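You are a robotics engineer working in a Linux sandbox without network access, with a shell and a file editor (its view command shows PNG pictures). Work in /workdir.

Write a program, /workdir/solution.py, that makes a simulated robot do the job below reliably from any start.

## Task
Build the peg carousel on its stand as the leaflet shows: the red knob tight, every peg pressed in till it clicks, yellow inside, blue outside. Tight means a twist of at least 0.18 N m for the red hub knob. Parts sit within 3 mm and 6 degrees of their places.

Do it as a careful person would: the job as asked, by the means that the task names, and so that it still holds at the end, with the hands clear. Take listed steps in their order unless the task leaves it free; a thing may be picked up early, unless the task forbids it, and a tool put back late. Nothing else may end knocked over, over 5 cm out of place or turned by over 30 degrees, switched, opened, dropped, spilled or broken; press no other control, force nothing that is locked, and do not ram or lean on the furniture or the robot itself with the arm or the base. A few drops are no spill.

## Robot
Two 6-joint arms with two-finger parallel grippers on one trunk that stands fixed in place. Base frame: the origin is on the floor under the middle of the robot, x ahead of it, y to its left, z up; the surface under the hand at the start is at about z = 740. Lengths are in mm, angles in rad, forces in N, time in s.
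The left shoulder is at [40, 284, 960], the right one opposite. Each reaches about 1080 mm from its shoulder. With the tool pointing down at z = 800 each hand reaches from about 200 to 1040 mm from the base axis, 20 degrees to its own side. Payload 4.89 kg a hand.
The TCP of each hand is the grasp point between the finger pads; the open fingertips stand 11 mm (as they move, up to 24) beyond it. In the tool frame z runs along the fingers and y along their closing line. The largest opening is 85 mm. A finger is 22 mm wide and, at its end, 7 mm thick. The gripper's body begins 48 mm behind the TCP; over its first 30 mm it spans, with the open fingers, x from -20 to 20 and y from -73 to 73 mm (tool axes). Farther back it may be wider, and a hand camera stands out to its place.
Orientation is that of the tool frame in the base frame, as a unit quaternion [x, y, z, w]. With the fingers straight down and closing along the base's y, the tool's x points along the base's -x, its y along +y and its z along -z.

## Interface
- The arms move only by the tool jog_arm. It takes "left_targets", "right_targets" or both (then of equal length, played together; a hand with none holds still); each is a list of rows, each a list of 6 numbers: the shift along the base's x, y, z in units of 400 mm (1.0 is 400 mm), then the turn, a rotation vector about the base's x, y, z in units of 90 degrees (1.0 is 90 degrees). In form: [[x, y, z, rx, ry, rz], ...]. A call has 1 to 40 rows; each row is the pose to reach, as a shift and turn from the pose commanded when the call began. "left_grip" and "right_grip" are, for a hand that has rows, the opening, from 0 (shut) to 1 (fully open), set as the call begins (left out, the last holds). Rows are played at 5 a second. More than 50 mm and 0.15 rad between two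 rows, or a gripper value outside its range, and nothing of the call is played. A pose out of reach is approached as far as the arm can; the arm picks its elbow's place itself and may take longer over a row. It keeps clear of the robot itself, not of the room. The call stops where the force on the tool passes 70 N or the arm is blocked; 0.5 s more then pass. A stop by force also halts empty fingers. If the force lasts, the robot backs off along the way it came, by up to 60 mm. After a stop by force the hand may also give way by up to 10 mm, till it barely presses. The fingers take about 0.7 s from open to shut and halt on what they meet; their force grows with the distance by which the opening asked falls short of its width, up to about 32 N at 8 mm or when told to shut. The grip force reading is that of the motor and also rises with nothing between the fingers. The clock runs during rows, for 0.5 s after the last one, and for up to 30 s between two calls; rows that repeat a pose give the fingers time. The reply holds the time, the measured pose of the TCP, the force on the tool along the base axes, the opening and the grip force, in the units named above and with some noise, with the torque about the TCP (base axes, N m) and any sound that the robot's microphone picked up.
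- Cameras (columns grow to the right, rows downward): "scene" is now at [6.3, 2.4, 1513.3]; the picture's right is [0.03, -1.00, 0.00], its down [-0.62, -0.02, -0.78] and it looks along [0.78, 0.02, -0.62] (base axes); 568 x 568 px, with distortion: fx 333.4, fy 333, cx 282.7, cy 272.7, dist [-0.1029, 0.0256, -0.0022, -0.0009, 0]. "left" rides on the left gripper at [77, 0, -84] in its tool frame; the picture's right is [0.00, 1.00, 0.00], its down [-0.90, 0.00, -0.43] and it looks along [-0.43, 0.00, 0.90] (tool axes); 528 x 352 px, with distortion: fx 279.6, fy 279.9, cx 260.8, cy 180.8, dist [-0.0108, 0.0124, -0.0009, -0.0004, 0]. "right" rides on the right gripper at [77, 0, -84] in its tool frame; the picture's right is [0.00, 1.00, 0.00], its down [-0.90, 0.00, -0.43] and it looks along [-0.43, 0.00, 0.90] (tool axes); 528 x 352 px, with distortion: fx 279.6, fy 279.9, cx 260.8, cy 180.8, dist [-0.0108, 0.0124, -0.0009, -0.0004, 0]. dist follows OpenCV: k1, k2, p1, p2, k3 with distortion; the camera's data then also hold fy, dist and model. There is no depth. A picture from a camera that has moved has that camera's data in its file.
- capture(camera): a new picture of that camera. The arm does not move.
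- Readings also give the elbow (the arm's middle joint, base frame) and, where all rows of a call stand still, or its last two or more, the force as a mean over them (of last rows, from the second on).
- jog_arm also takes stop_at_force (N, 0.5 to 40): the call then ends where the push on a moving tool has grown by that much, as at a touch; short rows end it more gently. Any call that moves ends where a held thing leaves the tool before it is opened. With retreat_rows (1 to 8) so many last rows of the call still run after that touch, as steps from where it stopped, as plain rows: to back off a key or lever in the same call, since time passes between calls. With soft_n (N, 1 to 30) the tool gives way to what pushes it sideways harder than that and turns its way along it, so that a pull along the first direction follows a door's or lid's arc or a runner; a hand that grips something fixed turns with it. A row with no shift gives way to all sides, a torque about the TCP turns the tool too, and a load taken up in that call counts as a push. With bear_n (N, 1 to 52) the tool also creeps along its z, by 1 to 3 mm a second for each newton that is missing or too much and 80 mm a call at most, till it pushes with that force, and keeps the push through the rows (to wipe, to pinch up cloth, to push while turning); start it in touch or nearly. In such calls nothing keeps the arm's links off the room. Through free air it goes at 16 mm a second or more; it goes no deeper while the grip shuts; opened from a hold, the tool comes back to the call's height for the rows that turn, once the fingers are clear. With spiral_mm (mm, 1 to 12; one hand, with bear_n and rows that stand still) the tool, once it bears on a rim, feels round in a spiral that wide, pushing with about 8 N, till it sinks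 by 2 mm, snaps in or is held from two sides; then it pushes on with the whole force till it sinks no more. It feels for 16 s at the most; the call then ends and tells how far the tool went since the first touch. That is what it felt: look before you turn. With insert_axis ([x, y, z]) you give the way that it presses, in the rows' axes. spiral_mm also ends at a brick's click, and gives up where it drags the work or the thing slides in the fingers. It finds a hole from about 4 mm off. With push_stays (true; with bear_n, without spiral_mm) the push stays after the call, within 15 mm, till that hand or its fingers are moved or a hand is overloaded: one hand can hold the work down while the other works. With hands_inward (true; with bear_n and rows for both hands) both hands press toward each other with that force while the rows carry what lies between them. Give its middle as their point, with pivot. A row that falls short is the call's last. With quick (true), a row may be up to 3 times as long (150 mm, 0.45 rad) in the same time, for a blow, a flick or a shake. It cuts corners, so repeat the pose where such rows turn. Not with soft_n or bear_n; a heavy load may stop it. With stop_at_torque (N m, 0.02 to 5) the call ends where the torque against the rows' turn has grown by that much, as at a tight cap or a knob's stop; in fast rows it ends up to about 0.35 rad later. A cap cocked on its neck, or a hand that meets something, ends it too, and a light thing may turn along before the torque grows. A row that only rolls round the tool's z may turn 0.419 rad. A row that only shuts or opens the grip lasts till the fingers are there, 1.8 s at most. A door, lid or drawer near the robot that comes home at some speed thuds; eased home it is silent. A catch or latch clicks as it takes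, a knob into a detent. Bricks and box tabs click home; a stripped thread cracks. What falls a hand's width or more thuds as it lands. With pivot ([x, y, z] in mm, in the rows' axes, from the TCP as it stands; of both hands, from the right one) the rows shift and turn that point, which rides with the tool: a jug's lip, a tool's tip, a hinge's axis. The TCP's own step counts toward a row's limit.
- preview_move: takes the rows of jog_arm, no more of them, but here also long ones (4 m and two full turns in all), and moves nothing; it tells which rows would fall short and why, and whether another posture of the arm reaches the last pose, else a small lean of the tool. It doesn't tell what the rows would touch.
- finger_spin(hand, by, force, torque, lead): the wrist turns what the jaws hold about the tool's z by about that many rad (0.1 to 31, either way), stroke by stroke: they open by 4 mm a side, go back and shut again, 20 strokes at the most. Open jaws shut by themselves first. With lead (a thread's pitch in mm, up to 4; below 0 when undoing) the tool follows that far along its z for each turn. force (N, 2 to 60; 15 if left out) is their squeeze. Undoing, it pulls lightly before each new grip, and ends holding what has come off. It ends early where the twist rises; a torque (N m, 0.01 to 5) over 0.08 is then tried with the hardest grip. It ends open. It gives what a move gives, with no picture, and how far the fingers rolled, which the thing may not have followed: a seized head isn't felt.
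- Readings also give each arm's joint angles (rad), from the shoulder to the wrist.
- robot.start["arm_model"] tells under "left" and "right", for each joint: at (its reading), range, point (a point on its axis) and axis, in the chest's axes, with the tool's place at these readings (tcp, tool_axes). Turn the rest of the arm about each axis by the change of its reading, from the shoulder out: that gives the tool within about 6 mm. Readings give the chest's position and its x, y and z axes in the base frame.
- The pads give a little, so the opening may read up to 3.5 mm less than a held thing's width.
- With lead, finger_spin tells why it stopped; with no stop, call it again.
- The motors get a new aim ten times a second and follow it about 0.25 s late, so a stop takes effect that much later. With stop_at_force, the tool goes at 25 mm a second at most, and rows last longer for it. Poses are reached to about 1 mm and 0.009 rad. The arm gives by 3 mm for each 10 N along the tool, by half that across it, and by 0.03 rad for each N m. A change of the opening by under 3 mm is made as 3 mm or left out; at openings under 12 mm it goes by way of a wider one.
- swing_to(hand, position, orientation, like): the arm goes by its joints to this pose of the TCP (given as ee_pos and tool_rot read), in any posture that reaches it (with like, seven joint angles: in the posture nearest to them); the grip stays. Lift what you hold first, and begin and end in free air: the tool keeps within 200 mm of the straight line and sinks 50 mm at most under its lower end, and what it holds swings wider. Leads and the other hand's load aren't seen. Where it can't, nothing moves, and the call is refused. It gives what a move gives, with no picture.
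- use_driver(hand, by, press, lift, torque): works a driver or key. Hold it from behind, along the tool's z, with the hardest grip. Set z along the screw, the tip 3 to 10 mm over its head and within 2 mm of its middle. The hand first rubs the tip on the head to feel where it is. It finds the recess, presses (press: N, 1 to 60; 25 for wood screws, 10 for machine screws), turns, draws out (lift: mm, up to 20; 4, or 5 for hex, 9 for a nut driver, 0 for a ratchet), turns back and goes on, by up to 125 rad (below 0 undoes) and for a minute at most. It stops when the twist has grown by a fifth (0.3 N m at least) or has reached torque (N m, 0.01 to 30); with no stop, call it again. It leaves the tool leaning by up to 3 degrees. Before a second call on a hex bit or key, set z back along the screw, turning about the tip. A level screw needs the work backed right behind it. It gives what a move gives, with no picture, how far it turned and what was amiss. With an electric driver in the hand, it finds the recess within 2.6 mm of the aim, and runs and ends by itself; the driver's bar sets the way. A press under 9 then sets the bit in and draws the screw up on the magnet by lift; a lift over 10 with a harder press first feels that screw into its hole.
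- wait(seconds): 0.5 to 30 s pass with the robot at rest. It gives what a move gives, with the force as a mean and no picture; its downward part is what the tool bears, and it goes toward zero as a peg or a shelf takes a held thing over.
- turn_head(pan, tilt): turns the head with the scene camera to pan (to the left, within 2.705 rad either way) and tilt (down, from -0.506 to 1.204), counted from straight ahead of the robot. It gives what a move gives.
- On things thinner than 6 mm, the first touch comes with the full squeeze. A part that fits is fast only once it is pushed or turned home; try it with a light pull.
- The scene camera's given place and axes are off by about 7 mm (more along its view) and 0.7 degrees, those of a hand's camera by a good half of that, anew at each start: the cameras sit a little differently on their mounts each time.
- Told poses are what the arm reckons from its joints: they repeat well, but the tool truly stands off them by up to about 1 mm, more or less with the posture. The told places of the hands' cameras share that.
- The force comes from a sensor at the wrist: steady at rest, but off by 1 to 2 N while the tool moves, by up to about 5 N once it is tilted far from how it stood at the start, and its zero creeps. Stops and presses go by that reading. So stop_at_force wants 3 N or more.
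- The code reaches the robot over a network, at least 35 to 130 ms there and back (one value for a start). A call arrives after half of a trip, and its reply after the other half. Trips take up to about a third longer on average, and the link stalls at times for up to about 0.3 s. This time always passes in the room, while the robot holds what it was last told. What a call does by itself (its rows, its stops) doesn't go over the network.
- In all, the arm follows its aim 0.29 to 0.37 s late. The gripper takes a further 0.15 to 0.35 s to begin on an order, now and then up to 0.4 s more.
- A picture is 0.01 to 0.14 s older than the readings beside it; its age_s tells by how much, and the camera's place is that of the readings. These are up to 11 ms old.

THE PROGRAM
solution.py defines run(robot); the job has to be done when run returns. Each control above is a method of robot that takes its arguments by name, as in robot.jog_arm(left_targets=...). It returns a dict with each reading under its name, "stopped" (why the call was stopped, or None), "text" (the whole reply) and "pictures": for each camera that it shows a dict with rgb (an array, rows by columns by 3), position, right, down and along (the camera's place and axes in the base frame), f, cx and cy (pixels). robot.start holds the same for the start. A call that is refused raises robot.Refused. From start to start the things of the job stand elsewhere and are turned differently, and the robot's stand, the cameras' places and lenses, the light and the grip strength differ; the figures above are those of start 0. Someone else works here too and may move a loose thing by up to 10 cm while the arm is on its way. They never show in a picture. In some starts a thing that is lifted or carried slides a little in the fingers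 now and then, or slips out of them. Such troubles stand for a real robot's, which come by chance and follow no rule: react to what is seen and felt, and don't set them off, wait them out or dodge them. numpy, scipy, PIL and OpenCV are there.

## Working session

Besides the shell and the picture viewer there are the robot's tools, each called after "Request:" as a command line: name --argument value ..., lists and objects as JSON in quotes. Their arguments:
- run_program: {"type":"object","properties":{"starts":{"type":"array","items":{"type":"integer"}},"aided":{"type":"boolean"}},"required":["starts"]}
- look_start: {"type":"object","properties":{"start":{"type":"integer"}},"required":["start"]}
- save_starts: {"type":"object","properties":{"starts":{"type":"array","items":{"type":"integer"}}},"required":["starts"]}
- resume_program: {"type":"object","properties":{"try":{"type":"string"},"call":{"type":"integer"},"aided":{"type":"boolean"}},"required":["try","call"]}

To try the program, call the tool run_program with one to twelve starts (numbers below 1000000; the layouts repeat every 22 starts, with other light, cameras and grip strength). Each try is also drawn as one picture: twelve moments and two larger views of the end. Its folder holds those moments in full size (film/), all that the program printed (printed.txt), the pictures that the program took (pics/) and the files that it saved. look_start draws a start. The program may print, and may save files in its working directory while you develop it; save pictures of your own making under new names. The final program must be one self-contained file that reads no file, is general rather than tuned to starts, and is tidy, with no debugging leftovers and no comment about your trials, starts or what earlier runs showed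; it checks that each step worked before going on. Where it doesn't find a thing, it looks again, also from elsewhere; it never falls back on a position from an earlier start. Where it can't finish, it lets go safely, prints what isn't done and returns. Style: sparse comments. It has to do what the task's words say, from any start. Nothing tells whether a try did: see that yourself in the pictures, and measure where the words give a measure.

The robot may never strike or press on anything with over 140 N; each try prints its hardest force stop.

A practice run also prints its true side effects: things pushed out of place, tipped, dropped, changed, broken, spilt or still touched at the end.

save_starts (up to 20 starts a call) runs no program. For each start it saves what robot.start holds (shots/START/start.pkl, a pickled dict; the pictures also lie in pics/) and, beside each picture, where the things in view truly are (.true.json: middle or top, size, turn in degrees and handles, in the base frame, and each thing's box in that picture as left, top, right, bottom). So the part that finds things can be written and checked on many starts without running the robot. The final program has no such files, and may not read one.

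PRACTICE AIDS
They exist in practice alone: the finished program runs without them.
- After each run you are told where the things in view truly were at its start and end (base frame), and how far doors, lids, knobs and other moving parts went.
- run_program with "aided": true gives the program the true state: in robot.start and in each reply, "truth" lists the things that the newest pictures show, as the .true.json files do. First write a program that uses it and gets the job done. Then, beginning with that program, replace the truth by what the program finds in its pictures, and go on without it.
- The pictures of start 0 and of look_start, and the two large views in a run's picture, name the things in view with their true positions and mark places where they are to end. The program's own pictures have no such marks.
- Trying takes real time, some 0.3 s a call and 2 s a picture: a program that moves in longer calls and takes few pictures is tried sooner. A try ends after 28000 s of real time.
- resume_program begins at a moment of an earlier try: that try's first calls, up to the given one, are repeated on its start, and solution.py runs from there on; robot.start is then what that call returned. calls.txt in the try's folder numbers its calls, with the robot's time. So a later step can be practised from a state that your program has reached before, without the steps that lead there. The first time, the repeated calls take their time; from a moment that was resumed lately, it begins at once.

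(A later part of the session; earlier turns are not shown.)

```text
truly, at the start (base frame, mm): carousel arm middle [714.0, 370.0, 748.0], turned -94.0 degrees; carousel arm middle [780.0, 333.0, 748.0], turned -85.0 degrees; carousel arm middle [818.0, 366.0, 748.0], turned -89.0 degrees; carousel arm middle [858.0, 356.0, 748.0], turned -89.0 degrees; carousel arm middle [1007.0, 269.0, 748.0], turned -74.0 degrees; carousel arm middle [925.0, 413.0, 748.0], turned -77.0 degrees; locking disc middle [1050.0, -172.0, 748.0], turned -55.0 degrees; red hub knob middle [946.0, -287.0, 749.0], turned -87.0 degrees; yellow swivel peg middle [717.0, -169.0, 784.0], turned -71.0 degrees; yellow swivel peg middle [823.0, -298.0, 784.0], turned -71.0 degrees; yellow swivel peg middle [847.0, -180.0, 784.0], turned -71.0 degrees; yellow swivel peg middle [750.0, -268.0, 784.0], turned -71.0 degrees; yellow swivel peg middle [773.0, -150.0, 784.0], turned -71.0 degrees; yellow swivel peg middle [880.0, -279.0, 784.0], turned -71.0 degrees; blue swivel peg middle [790.0, -199.0, 784.0], turned -71.0 degrees; blue swivel peg middle [733.0, -218.0, 784.0], turned -71.0 degrees
truly, at the end (base frame, mm): carousel arm middle [714.0, 370.0, 748.0], turned -94.0 degrees; carousel arm middle [780.0, 333.0, 748.0], turned -85.0 degrees; carousel arm middle [818.0, 366.0, 748.0], turned -89.0 degrees; carousel arm middle [858.0, 356.0, 748.0], turned -89.0 degrees; carousel arm middle [1007.0, 269.0, 748.0], turned -74.0 degrees; carousel arm middle [925.0, 413.0, 748.0], turned -77.0 degrees; locking disc middle [1050.0, -172.0, 748.0], turned -55.0 degrees; red hub knob middle [946.0, -287.0, 749.0], turned -87.0 degrees; yellow swivel peg middle [717.0, -169.0, 784.0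], turned -71.0 degrees; yellow swivel peg middle [823.0, -298.0, 784.0], turned -71.0 degrees; yellow swivel peg middle [847.0, -180.0, 784.0], turned -71.0 degrees; yellow swivel peg middle [750.0, -268.0, 784.0], turned -71.0 degrees; yellow swivel peg middle [773.0, -150.0, 784.0], turned -71.0 degrees; yellow swivel peg middle [880.0, -279.0, 784.0], turned -71.0 degrees; blue swivel peg middle [790.0, -199.0, 784.0], turned -71.0 degrees; blue swivel peg middle [733.0, -218.0, 784.0], turned -71.0 degrees
21] [ 0.25 -0.17  0.16] dq [-0.73 -6.6  13.29 11.78 -2.91 -3.16] None []
 right d [ 52.04 -43.71 -73.27] err [ 0.08 -0.16  0.29] [0.09 0.02 0.08] dq [-0.74 -0.52  0.34 -0.03 -1.95 -1.79] None []
 right d [ 13.68 -66.57  73.27] err [-0.29  0.11 -0.39] [0.11 0.14 0.1 ] dq [-0.5   0.67 -0.67 -2.16 -2.55 -2.06] None []
 right d [-35.06  78.58 -51.21] err [-0.44 -0.16  0.13] [-0.04 -0.11  0.15] dq [ 0.41 -4.21  8.75  6.72  1.29 -2.39] None []
 right d [ -31.1  -288.87   11.59] err [ 0.36 -0.3  -0.36] [-0.02  0.31 -0.11] dq [-0.62  5.85 -9.91 -9.51 -0.52  1.17] None []
 right d [67.82 -7.66 -8.43] err [-0.36  0.17 -0.13] [ 0.23  0.02 -0.21] dq [-1.   -1.19  2.39  0.97 -3.99  2.68] None []
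 right d [171.34 -19.79   2.94] err [-0.41 -0.74  0.23] [-0.03  0.02  0.17] dq [-0.94 -0.82  0.3  -2.71 -0.44 -4.36] None []
tiny right d [0. 0. 0.] err [-0.41 -0.64  0.33] [-0.05 -0.02  0.32] dq [-0.96 -0.22 -1.23 -4.18 -0.99 -7.23] None []
tiny right d [0. 0. 0.] err [-0.41 -0.64  0.23] [-0.05 -0.02  0.32] dq [-0.96 -0.22 -0.96 -3.92 -0.99 -7.23] None []
tiny right d [0.3 0.  0. ] err [-0.21 -0.34  0.53] [-0.05 -0.02  0.32] dq [-0.6   1.14 -4.4  -5.82 -0.9  -6.84] None []
tiny right d [0.3 0.  0. ] err [-0.31 -0.04  0.23] [-0.05 -0.02  0.32] dq [-0.27  0.64 -2.6  -4.37 -0.81 -6.49] None []
tiny right d [-0.3  0.   0. ] err [-0.01 -0.14  0.23] [-0.05 -0.02  0.32] dq [-0.35  2.41 -6.12 -6.16 -0.83 -6.57] None []
tiny right d [-0.3  0.   0. ] err [ 0.29 -0.14  0.23] [-0.05 -0.02  0.32] dq [-0.31  4.2  -9.67 -7.91 -0.82 -6.54] None []
tiny right d [0.  0.5 0. ] err [ 0.29 -0.64  0.23] [-0.05 -0.02  0.32] dq [-0.88  3.99 -9.32 -8.04 -0.98 -7.15] None []
tiny right d [0.  0.5 0. ] err [ 0.09 -0.14  0.33] [-0.05 -0.02  0.32] dq [-0.34  3.   -7.55 -6.99 -0.83 -6.56] None []
tiny right d [ 0.  -0.5  0. ] err [0.09 0.26 0.13] [-0.05 -0.02  0.32] dq [ 0.12  3.15 -7.28 -6.36 -0.71 -6.07] None []
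tiny right d [ 0.  -0.5  0. ] err [ 0.39  0.06 -0.07] [-0.05 -0.02  0.32] dq [ -0.08   4.86 -10.19  -7.66  -0.76  -6.28] None []
tiny right d [ 0.  0. -5.] err [-0.21 -0.44 -0.07] [-0.05 -0.02  0.32] dq [-0.71  0.98 -2.55 -4.2  -0.93 -6.96] None []
tiny right d [ 0.  0. -5.] err [-0.21 -0.54 -0.27] [-0.05 -0.02  0.32] dq [-0.82  0.91 -1.91 -3.68 -0.96 -7.09] None []
tiny right d [0. 0. 5.] err [-0.11 -0.84 -0.17] [-0.05 -0.02  0.32] dq [-1.15  1.39 -3.17 -4.61 -1.04 -7.44] None []
tiny right d [0. 0. 0.] err [-0.11 -0.74 -0.17] [-0.05 -0.02  0.32] dq [-1.04  1.43 -3.24 -4.59 -1.01 -7.32] None []

start 14: the program ran to its end; ended at 69 s after 50 calls; force stops 0; side effects: none; picture: runs/006_start14/film.png
truly, at the start (base frame, mm): carousel arm middle [680.0, 94.0, 748.0], turned -103.0 degrees; carousel arm middle [815.0, 125.0, 748.0], turned -94.0 degrees; carousel arm middle [862.0, 124.0, 748.0], turned -100.0 degrees; carousel arm middle [930.0, 185.0, 748.0], turned -99.0 degrees; carousel arm middle [961.0, 124.0, 748.0], turned -99.0 degrees; carousel arm middle [1042.0, 146.0, 748.0], turned -100.0 degrees; locking disc middle [905.0, -426.0, 748.0], turned -68.0 degrees; red hub knob middle [788.0, -527.0, 749.0], turned -86.0 degrees; yellow swivel peg middle [643.0, -286.0, 784.0], turned -114.0 degrees; yellow swivel peg middle [634.0, -453.0, 784.0], turned -114.0 degrees; yellow swivel peg middle [731.0, -383.0, 784.0], turned -114.0 degrees; yellow swivel peg middle [600.0, -380.0, 784.0], turned -114.0 degrees; yellow swivel peg middle [698.0, -310.0, 784.0], turned -114.0 degrees; yellow swivel peg middle [688.0, -477.0, 784.0], turned -114.0 degrees; blue swivel peg middle [676.0, -358.0, 784.0], turned -114.0 degrees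; blue swivel peg middle [622.0, -333.0, 784.0], turned -114.0 degrees
truly, at the end (base frame, mm): carousel arm middle [680.0, 94.0, 748.0], turned -103.0 degrees; carousel arm middle [815.0, 125.0, 748.0], turned -94.0 degrees; carousel arm middle [862.0, 124.0, 748.0], turned -100.0 degrees; carousel arm middle [930.0, 185.0, 748.0], turned -99.0 degrees; carousel arm middle [961.0, 124.0, 748.0], turned -99.0 degrees; carousel arm middle [1042.0, 146.0, 748.0], turned -100.0 degrees; locking disc middle [905.0, -426.0, 748.0], turned -68.0 degrees; red hub knob middle [788.0, -527.0, 749.0], turned -86.0 degrees; yellow swivel peg middle [643.0, -286.0, 784.0], turned -114.0 degrees; yellow swivel peg middle [634.0, -453.0, 784.0], turned -114.0 degrees; yellow swivel peg middle [731.0, -383.0, 784.0], turned -114.0 degrees; yellow swivel peg middle [600.0, -380.0, 784.0], turned -114.0 degrees; yellow swivel peg middle [698.0, -310.0, 784.0], turned -114.0 degrees; yellow swivel peg middle [688.0, -477.0, 784.0], turned -114.0 degrees; blue swivel peg middle [676.0, -358.0, 784.0], turned -114.0 degrees; blue swivel peg middle [622.0, -333.0, 784.0], turned -114.0 degrees
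7 ] [-0.12  0.02  0.14] dq [ 1.16  2.01 -2.24 -1.1   2.22 -1.06] None []
 right d [ 21.09  -8.02 -86.73] err [-0.44  0.42 -0.17] [-0.15 -0.13  0.06] dq [ 1.45 -2.99  6.5   5.27  2.86  0.89] None []
 right d [-11.58 -19.37  86.73] err [-0.16  0.28 -0.6 ] [ 0.16 -0.14 -0.07] dq [-0.3  -4.04  9.38  8.24 -2.31  0.67] None []
 right d [ -3.78  36.54 -69.32] err [ 0.31 -0.25 -0.27] [-0.03  0.26  0.18] dq [-0.74  2.34 -4.73 -5.5  -1.19 -4.09] None []
 right d [-136.85 -284.31   11.59] err [ 0.17 -0.04 -0.06] [-0.03 -0.08  0.24] dq [ 0.57 -0.41  0.92  2.15  1.5  -3.27] None []
 right d [137.71 -25.61   0.  ] err [-0.25  0.56 -0.46] [-0.06 -0.3   0.11] dq [ 0.8  -7.56 15.66 13.52  0.39 -1.11] None []
 right d [ 64.09 -21.5   -8.43] err [-0.24  0.86 -0.23] [-0.11  0.   -0.01] dq [ 1.55 -0.92  2.39  1.84  1.96  1.67] None []
tiny right d [0. 0. 0.] err [-0.24  0.76 -0.13] [-0.23  0.01 -0.01] dq [ 2.01 -0.97  2.31  2.09  3.93  2.13] None []
tiny right d [0. 0. 0.] err [-0.24  0.76 -0.13] [-0.23  0.01 -0.01] dq [ 2.01 -0.97  2.31  2.09  3.93  2.13] None []
tiny right d [0.3 0.  0. ] err [ 0.16  0.06 -0.43] [-0.23  0.01 -0.01] dq [1.28 0.59 0.22 1.56 3.93 1.4 ] None []
tiny right d [0.3 0.  0. ] err [-0.14  0.06 -0.23] [-0.23  0.01 -0.01] dq [ 1.2  -0.48  1.68  1.94  3.93  1.32] None []
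tiny right d [-0.3  0.   0. ] err [ 0.16  0.06 -0.23] [-0.23  0.01 -0.01] dq [ 1.28  0.53 -0.18  1.1   3.93  1.4 ] None []
tiny right d [-0.3  0.   0. ] err [ 0.46  0.06 -0.23] [-0.23  0.01 -0.01] dq [ 1.35  1.53 -2.03  0.26  3.93  1.47] None []
tiny right d [0.  0.5 0. ] err [-0.24  0.36  0.07] [-0.23 -0.11 -0.01] dq [ 1.42 -2.51  5.13  5.33  3.56  1.54] None []
tiny right d [0.  0.5 0. ] err [-0.24 -0.24 -0.13] [-0.23  0.01 -0.01] dq [ 0.81 -0.79  1.98  1.94  3.93  0.93] None []
tiny right d [ 0.  -0.5  0. ] err [-0.24  0.26 -0.03] [-0.23  0.01 -0.01] dq [ 1.41 -0.91  1.94  1.78  3.93  1.53] None []
tiny right d [ 0.  -0.5  0. ] err [-0.24  0.76 -0.03] [-0.23  0.01 -0.01] dq [ 2.01 -1.    2.11  1.86  3.93  2.13] None []
tiny right d [ 0.  0. -5.] err [-0.14  0.96 -0.63] [-0.23  0.01 -0.01] dq [ 2.27 -0.48  2.7   2.96  3.93  2.39] None []
tiny right d [ 0.  0. -5.] err [-0.04  0.96  0.17] [-0.23  0.01 -0.01] dq [ 2.3  -0.42  0.54  0.86  3.93  2.42] None []
tiny right d [0. 0. 5.] err [-0.14  0.76 -0.53] [-0.23  0.01 -0.01] dq [ 2.03 -0.48  2.44  2.71  3.93  2.16] None []
tiny right d [0. 0. 0.] err [-0.14  0.76 -0.63] [-0.23  0.01 -0.01] dq [ 2.03 -0.45  2.64  2.94  3.93  2.16] None []

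start 16: the program ran to its end; ended at 72 s after 46 calls; force stops 0; side effects: none; picture: runs/006_start16/film.png
truly, at the start (base frame, mm): carousel arm middle [711.0, -73.0, 748.0], turned -112.0 degrees; carousel arm middle [756.0, -182.0, 748.0], turned -97.0 degrees; carousel arm middle [862.0, -148.0, 748.0], turned -119.0 degrees; carousel arm middle [903.0, -166.0, 748.0], turned -124.0 degrees; carousel arm middle [944.0, -181.0, 748.0], turned -124.0 degrees; carousel arm middle [937.0, -289.0, 748.0], turned -113.0 degrees; locking disc middle [704.0, -711.0, 748.0], turned -119.0 degrees; red hub knob middle [598.0, -755.0, 749.0], turned -110.0 degrees; yellow swivel peg middle [517.0, -504.0, 784.0], turned -135.0 degrees; yellow swivel peg middle [450.0, -657.0, 784.0], turned -135.0 degrees; yellow swivel peg middle [566.0, -626.0, 784.0], turned -135.0 degrees; yellow swivel peg middle [444.0, -578.0, 784.0], turned -135.0 degrees; yellow swivel peg middle [560.0, -546.0, 784.0], turned -135.0 degrees; yellow swivel peg middle [493.0, -699.0, 784.0], turned -135.0 degrees; blue swivel peg middle [523.0, -583.0, 784.0], turned -135.0 degrees; blue swivel peg middle [480.0, -541.0, 784.0], turned -135.0 degrees
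truly, at the end (base frame, mm): carousel arm middle [711.0, -73.0, 748.0], turned -112.0 degrees; carousel arm middle [756.0, -182.0, 748.0], turned -97.0 degrees; carousel arm middle [862.0, -148.0, 748.0], turned -119.0 degrees; carousel arm middle [903.0, -166.0, 748.0], turned -124.0 degrees; carousel arm middle [944.0, -181.0, 748.0], turned -124.0 degrees; carousel arm middle [937.0, -289.0, 748.0], turned -113.0 degrees; locking disc middle [704.0, -711.0, 748.0], turned -119.0 degrees; red hub knob middle [598.0, -755.0, 749.0], turned -110.0 degrees; yellow swivel peg middle [517.0, -504.0, 784.0], turned -135.0 degrees; yellow swivel peg middle [566.0, -626.0, 784.0], turned -135.0 degrees; yellow swivel peg middle [560.0, -546.0, 784.0], turned -135.0 degrees; blue swivel peg middle [523.0, -583.0, 784.0], turned -135.0 degrees; blue swivel peg middle [480.0, -541.0, 784.0], turned -135.0 degrees; blue swivel peg middle [602.0, -589.0, 784.0], turned -135.0 degrees; peg block middle [505.0, -602.0, 748.0], turned -135.0 degrees; carousel hub middle [709.0, -420.0, 814.0], turned -120.0 degrees
 0.58  0.25] [ 0.05  0.   -0.15] dq [ 0.21 -1.06  1.2   0.35 -1.55  2.58] None []
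 right d [ 13.8   11.57 -89.59] err [0.3  0.31 0.03] [ 0.12  0.15 -0.03] dq [-0.08  2.44 -4.39 -4.86 -1.69 -0.05] None []
 right d [-14.08  11.22  89.59] err [-0.22 -0.11  0.85] [-0.03  0.12 -0.09] dq [-0.09  0.66 -3.48 -5.36  0.3   1.71] None []
 right d [-13.43   9.69 -69.68] err [ 0.31  0.09 -0.27] [-0.03 -0.02 -0.08] dq [ 0.41  1.12 -0.8   0.12  0.7   1.89] None []
 right d [-225.64 -221.39   11.59] err [ 0.16  0.28 -0.16] [ 0.01 -0.19 -0.1 ] dq [-0.63 -1.53  2.23  3.14 -2.48  0.35] None []
 right d [120.7  -70.98   0.  ] err [ 0.15  0.46 -0.46] [0.03 0.21 0.13] dq [ 1.59  2.32 -2.33 -3.3   1.95 -0.09] None []
 right d [120.75 -70.87   0.  ] err [ 0.01  0.34 -0.36] [-0.    0.26 -0.01] dq [ 1.08  3.22 -5.   -5.57  2.12  2.18] None []
tiny right d [0. 0. 0.] err [-0.09  0.24 -0.06] [-0.05  0.16 -0.13] dq [ 0.58  1.21 -2.07 -2.77  1.2   3.44] None []
tiny right d [0. 0. 0.] err [-0.09  0.24 -0.06] [-0.05  0.16 -0.13] dq [ 0.58  1.21 -2.07 -2.77  1.2   3.44] None []
tiny right d [0.3 0.  0. ] err [-0.39  0.34 -0.06] [-0.05  0.16 -0.13] dq [ 0.46  0.11 -0.07 -1.86  1.24  3.32] None []
tiny right d [0.3 0.  0. ] err [ 0.31 -0.26 -0.06] [-0.05  0.16 -0.13] dq [ 0.38  3.28 -5.85 -4.47  1.27  3.24] None []
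tiny right d [-0.3  0.   0. ] err [ 0.61 -0.26 -0.06] [-0.05  0.16 -0.13] dq [ 0.6   4.23 -7.57 -5.26  1.19  3.45] None []
tiny right d [-0.3  0.   0. ] err [0.01 0.34 0.04] [-0.05  0.16 -0.13] dq [ 0.76  1.36 -2.59 -3.16  1.14  3.6 ] None []
tiny right d [0.  0.5 0. ] err [ 0.11 -0.26  0.04] [-0.05  0.16 -0.13] dq [ 0.23  2.62 -4.9  -4.17  1.32  3.11] None []
tiny right d [0.  0.5 0. ] err [0.41 0.14 0.34] [-0.05  0.16 -0.13] dq [ 0.85  2.89 -6.16 -5.19  1.11  3.69] None []
tiny right d [ 0.  -0.5  0. ] err [-0.29 -0.26  0.34] [-0.05  0.16 -0.13] dq [-0.06  1.33 -3.3  -3.85  1.42  2.83] None []
tiny right d [ 0.  -0.5  0. ] err [-0.19  0.24  0.34] [-0.05  0.16 -0.13] dq [ 0.51  0.85 -2.44 -3.49  1.22  3.37] None []
tiny right d [ 0.  0. -5.] err [ 0.01  0.34 -0.06] [-0.05  0.16 -0.13] dq [ 0.76  1.35 -2.33 -2.9   1.14  3.6 ] None []
tiny right d [ 0.  0. -5.] err [-0.09  0.14 -0.16] [-0.05  0.16 -0.13] dq [ 0.49  1.36 -2.09 -2.64  1.23  3.34] None []
tiny right d [0. 0. 5.] err [0.11 0.04 0.04] [-0.05  0.16 -0.13] dq [ 0.53  2.12 -3.98 -3.77  1.22  3.39] None []
tiny right d [0. 0. 0.] err [ 0.11  0.04 -0.06] [-0.05  0.16 -0.13] dq [ 0.53  2.13 -3.76 -3.53  1.22  3.39] None []

start 18: the program ran to its end; ended at 67 s after 49 calls; force stops 0; side effects: none; picture: runs/006_start18/film.png
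truly, at the start (base frame, mm): carousel arm middle [746.0, 215.0, 748.0], turned -62.0 degrees; carousel arm middle [830.0, 246.0, 748.0], turned -98.0 degrees; carousel arm middle [872.0, 240.0, 748.0], turned -94.0 degrees; carousel arm middle [919.0, 270.0, 748.0], turned -97.0 degrees; carousel arm middle [1042.0, 165.0, 748.0], turned -85.0 degrees; carousel arm middle [971.0, 209.0, 748.0], turned -96.0 degrees; locking disc middle [945.0, -270.0, 748.0], turned -81.0 degrees; red hub knob middle [919.0, -415.0, 749.0], turned -134.0 degrees; yellow swivel peg middle [726.0, -256.0, 784.0], turned -117.0 degrees; yellow swivel peg middle [709.0, -422.0, 784.0], turned -117.0 degrees; yellow swivel peg middle [809.0, -356.0, 784.0], turned -117.0 degrees; yellow swivel peg middle [679.0, -349.0, 784.0], turned -117.0 degrees; yellow swivel peg middle [779.0, -283.0, 784.0], turned -117.0 degrees; yellow swivel peg middle [762.0, -449.0, 784.0], turned -117.0 degrees; blue swivel peg middle [756.0, -329.0, 784.0], turned -117.0 degrees; blue swivel peg middle [702.0, -302.0, 784.0], turned -117.0 degrees
truly, at the end (base frame, mm): carousel arm middle [746.0, 215.0, 748.0], turned -62.0 degrees; carousel arm middle [830.0, 246.0, 748.0], turned -98.0 degrees; carousel arm middle [872.0, 240.0, 748.0], turned -94.0 degrees; carousel arm middle [919.0, 270.0, 748.0], turned -97.0 degrees; carousel arm middle [1042.0, 165.0, 748.0], turned -85.0 degrees; carousel arm middle [971.0, 209.0, 748.0], turned -96.0 degrees; locking disc middle [945.0, -270.0, 748.0], turned -81.0 degrees; red hub knob middle [919.0, -415.0, 749.0], turned -134.0 degrees; yellow swivel peg middle [726.0, -256.0, 784.0], turned -117.0 degrees; yellow swivel peg middle [709.0, -422.0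, 784.0], turned -117.0 degrees; yellow swivel peg middle [809.0, -356.0, 784.0], turned -117.0 degrees; yellow swivel peg middle [679.0, -349.0, 784.0], turned -117.0 degrees; yellow swivel peg middle [779.0, -283.0, 784.0], turned -117.0 degrees; yellow swivel peg middle [762.0, -449.0, 784.0], turned -117.0 degrees; blue swivel peg middle [756.0, -329.0, 784.0], turned -117.0 degrees; blue swivel peg middle [702.0, -302.0, 784.0], turned -117.0 degrees
 -81.23] err [-0.22 -0.41 -0.45] [-0.16  0.2   0.1 ] dq [ 0.11  2.42 -4.44 -6.11  1.81 -1.6 ] None []
 right d [ -2.37 -44.67  81.23] err [-0.26 -0.25  0.22] [ 0.14 -0.18 -0.2 ] dq [-0.75 -4.84  9.16  7.94 -1.71  2.8 ] None []
 right d [  2.67  68.01 -63.11] err [ 0.17  0.04 -0.17] [-0.38  0.1   0.16] dq [ 1.39  3.73 -6.48 -6.18  5.32 -1.92] None []
 right d [-110.7  -295.63   11.59] err [-0.23 -0.33 -0.36] [-0.13 -0.06  0.11] dq [ 0.43 -1.12  2.94  3.16  2.58 -0.75] None []
 right d [102.33 -15.46  -0.99] err [-0.06 -0.27 -0.57] [-0.   -0.02  0.1 ] dq [-0.24 -0.28  2.03  2.08  0.35 -1.96] None []
 right d [102.95 -13.56  -7.44] err [-0.5  -0.41 -0.63] [-0.12  0.34  0.06] dq [  0.25   4.84  -9.19 -10.03   2.78  -0.71] None []
tiny right d [0. 0. 0.] err [-0.7  -0.41 -0.23] [-0.12  0.34  0.06] dq [  0.22   3.92  -8.42 -10.18   2.78  -0.74] None []
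tiny right d [0. 0. 0.] err [-0.7  -0.41 -0.23] [-0.12  0.34  0.06] dq [  0.22   3.92  -8.42 -10.18   2.78  -0.74] None []
tiny right d [0.3 0.  0. ] err [-0.2  -0.51 -0.13] [-0.12  0.34  0.06] dq [  0.17   6.57 -13.82 -12.93   2.78  -0.79] None []
tiny right d [0.3 0.  0. ] err [-0.5  -0.51 -0.13] [-0.12  0.34  0.06] dq [  0.13   5.02 -10.83 -11.49   2.78  -0.83] None []
tiny right d [-0.3  0.   0. ] err [-0.2  -0.51 -0.13] [-0.12  0.34  0.06] dq [  0.17   6.57 -13.82 -12.93   2.78  -0.79] None []
tiny right d [-0.3  0.   0. ] err [ 0.1  -0.51 -0.13] [-0.12  0.34  0.06] dq [  0.21   8.1  -16.79 -14.36   2.78  -0.75] None []
tiny right d [0.  0.5 0. ] err [ 0.2  -0.11 -0.23] [-0.12  0.34  0.06] dq [  0.68   8.69 -17.68 -14.67   2.78  -0.28] None []
tiny right d [0.  0.5 0. ] err [ 0.3  -0.51 -0.23] [-0.12  0.34  0.06] dq [  0.23   9.13 -18.53 -15.08   2.78  -0.73] None []
tiny right d [ 0.  -0.5  0. ] err [ 0.3  -0.01 -0.23] [-0.12  0.34  0.06] dq [  0.81   9.25 -18.75 -15.19   2.78  -0.15] None []
tiny right d [ 0.  -0.5  0. ] err [-0.   -0.51 -0.23] [-0.12  0.34  0.06] dq [  0.2    7.55 -15.45 -13.59   2.78  -0.76] None []
tiny right d [ 0.  0. -5.] err [ 0.1  -0.71  0.07] [-0.12  0.34  0.06] dq [ -0.02   7.85 -16.8  -14.63   2.78  -0.98] None []
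tiny right d [ 0.  0. -5.] err [ 0.2  -0.41 -0.63] [-0.12  0.34  0.06] dq [  0.34   8.06 -15.41 -13.03   2.78  -0.62] None []
tiny right d [0. 0. 5.] err [ 0.1  -0.61 -0.03] [-0.12  0.34  0.06] dq [  0.09   7.85 -16.54 -14.37   2.78  -0.87] None []
tiny right d [0. 0. 0.] err [-0.   -0.61 -0.13] [-0.12  0.34  0.06] dq [  0.08   7.31 -15.25 -13.61   2.78  -0.88] None []

start 19: the program ran to its end; ended at 73 s after 49 calls; force stops 0; side effects: none; picture: runs/006_start19/film.png
truly, at the start (base frame, mm): carousel arm middle [629.0, 302.0, 748.0], turned -113.0 degrees; carousel arm middle [738.0, 251.0, 748.0], turned -86.0 degrees; carousel arm middle [784.0, 319.0, 748.0], turned -89.0 degrees; carousel arm middle [832.0, 332.0, 748.0], turned -91.0 degrees; carousel arm middle [873.0, 349.0, 748.0], turned -86.0 degrees; carousel arm middle [929.0, 375.0, 748.0], turned -97.0 degrees; locking disc middle [1001.0, -198.0, 748.0], turned -101.0 degrees; red hub knob middle [1054.0, -312.0, 749.0], turned -78.0 degrees; yellow swivel peg middle [700.0, -238.0, 784.0], turned -82.0 degrees; yellow swivel peg middle [782.0, -383.0, 784.0], turned -82.0 degrees; yellow swivel peg middle [826.0, -272.0, 784.0], turned -82.0 degrees; yellow swivel peg middle [715.0, -341.0, 784.0], turned -82.0 degrees; yellow swivel peg middle [759.0, -229.0, 784.0], turned -82.0 degrees; yellow swivel peg middle [841.0, -375.0, 784.0], turned -82.0 degrees; blue swivel peg middle [767.0, -281.0, 784.0], turned -82.0 degrees; blue swivel peg middle [707.0, -289.0, 784.0], turned -82.0 degrees
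truly, at the end (base frame, mm): carousel arm middle [629.0, 302.0, 748.0], turned -113.0 degrees; carousel arm middle [738.0, 251.0, 748.0], turned -86.0 degrees; carousel arm middle [784.0, 319.0, 748.0], turned -89.0 degrees; carousel arm middle [832.0, 332.0, 748.0], turned -91.0 degrees; carousel arm middle [873.0, 349.0, 748.0], turned -86.0 degrees; carousel arm middle [929.0, 375.0, 748.0], turned -97.0 degrees; locking disc middle [1001.0, -198.0, 748.0], turned -101.0 degrees; red hub knob middle [1054.0, -312.0, 749.0], turned -78.0 degrees; yellow swivel peg middle [700.0, -238.0, 784.0], turned -82.0 degrees; yellow swivel peg middle [826.0, -272.0, 784.0], turned -82.0 degrees; yellow swivel peg middle [715.0, -341.0, 784.0], turned -82.0 degrees; yellow swivel peg middle [759.0, -229.0, 784.0], turned -82.0 degrees; yellow swivel peg middle [841.0, -375.0, 784.0], turned -82.0 degrees; blue swivel peg middle [767.0, -281.0, 784.0], turned -82.0 degrees; blue swivel peg middle [707.0, -289.0, 784.0], turned -82.0 degrees; blue swivel peg middle [834.0, -323.0, 784.0], turned -82.0 degrees
0.23  0.04  0.04] dq [  0.63   4.77 -10.61  -8.1    3.3   -0.14] None []
 right d [ 38.04 -23.53 -81.23] err [ 0.32  0.01 -0.35] [-0.19 -0.17 -0.07] dq [1.05 0.36 0.57 2.42 4.22 2.34] None []
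 right d [  3.75 -44.57  81.23] err [ 0.37  0.18 -0.58] [-0.16  0.01 -0.05] dq [ 0.79  4.32 -7.12 -3.96  2.58  1.69] None []
 right d [ -6.64  67.74 -63.11] err [0.21 0.04 0.33] [ 0.11  0.09 -0.24] dq [-0.66  2.88 -7.45 -6.32 -2.26  4.  ] None []
 right d [ -67.35 -308.46   11.59] err [ 0.07 -0.2   0.34] [ 0.03  0.09 -0.17] dq [-0.76  0.93 -2.58 -3.23 -1.32  1.93] None []
 right d [103.53  -0.87  -0.99] err [ 0.53  0.37 -0.47] [-0.16  0.03  0.31] dq [ 1.48  3.37 -5.08 -2.24  3.4  -3.35] None []
 right d [153.72   4.23   0.99] err [-0.29  0.24  0.04] [-0.02  0.06  0.11] dq [ 0.24  0.28 -1.24 -2.4  -0.02 -1.75] None []
tiny right d [0. 0. 0.] err [-0.29  0.24  0.04] [-0.02  0.06  0.11] dq [ 0.24  0.28 -1.24 -2.4  -0.02 -1.75] None []
tiny right d [0. 0. 0.] err [-0.29  0.24  0.04] [-0.02  0.06  0.11] dq [ 0.24  0.28 -1.24 -2.4  -0.02 -1.75] None []
tiny right d [0.3 0.  0. ] err [0.41 0.34 0.14] [-0.02  0.06  0.11] dq [ 0.37  4.34 -9.47 -6.55  0.02 -1.62] None []
tiny right d [0.3 0.  0. ] err [0.21 0.24 0.04] [-0.02  0.06  0.11] dq [ 0.25  3.12 -6.83 -5.15 -0.01 -1.74] None []
tiny right d [-0.3  0.   0. ] err [0.51 0.24 0.04] [-0.02  0.06  0.11] dq [  0.26   4.8  -10.14  -6.78  -0.01  -1.74] None []
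tiny right d [-0.3  0.   0. ] err [0.81 0.24 0.04] [-0.02  0.06  0.11] dq [  0.26   6.47 -13.41  -8.39  -0.01  -1.73] None []
tiny right d [0.  0.5 0. ] err [-0.29 -0.26  0.04] [-0.02  0.06  0.11] dq [-0.33 -0.12 -0.48 -2.17 -0.17 -2.32] None []
tiny right d [0.  0.5 0. ] err [-0.09  0.24 -0.06] [-0.02  0.06  0.11] dq [ 0.25  1.38 -3.15 -3.21 -0.02 -1.75] None []
tiny right d [ 0.  -0.5  0. ] err [-0.29 -0.46  0.14] [-0.02  0.06  0.11] dq [-0.56 -0.26 -0.46 -2.35 -0.23 -2.55] None []
tiny right d [ 0.  -0.5  0. ] err [-0.29  0.04  0.14] [-0.02  0.06  0.11] dq [ 0.01  0.14 -1.22 -2.58 -0.08 -1.98] None []
tiny right d [ 0.  0. -5.] err [-0.39  0.44 -0.46] [-0.02  0.06  0.11] dq [ 0.47 -0.17  0.95 -0.62  0.04 -1.52] None []
tiny right d [ 0.  0. -5.] err [0.81 0.04 0.34] [-0.02  0.06  0.11] dq [  0.03   5.93 -13.13  -8.69  -0.07  -1.96] None []
tiny right d [0. 0. 5.] err [-0.09 -0.16 -0.36] [-0.02  0.06  0.11] dq [-0.21  0.98 -1.62 -2.18 -0.14 -2.21] None []
tiny right d [0. 0. 0.] err [-0.19 -0.16 -0.06] [-0.02  0.06  0.11] dq [-0.22  0.47 -1.38 -2.46 -0.14 -2.21] None []
```

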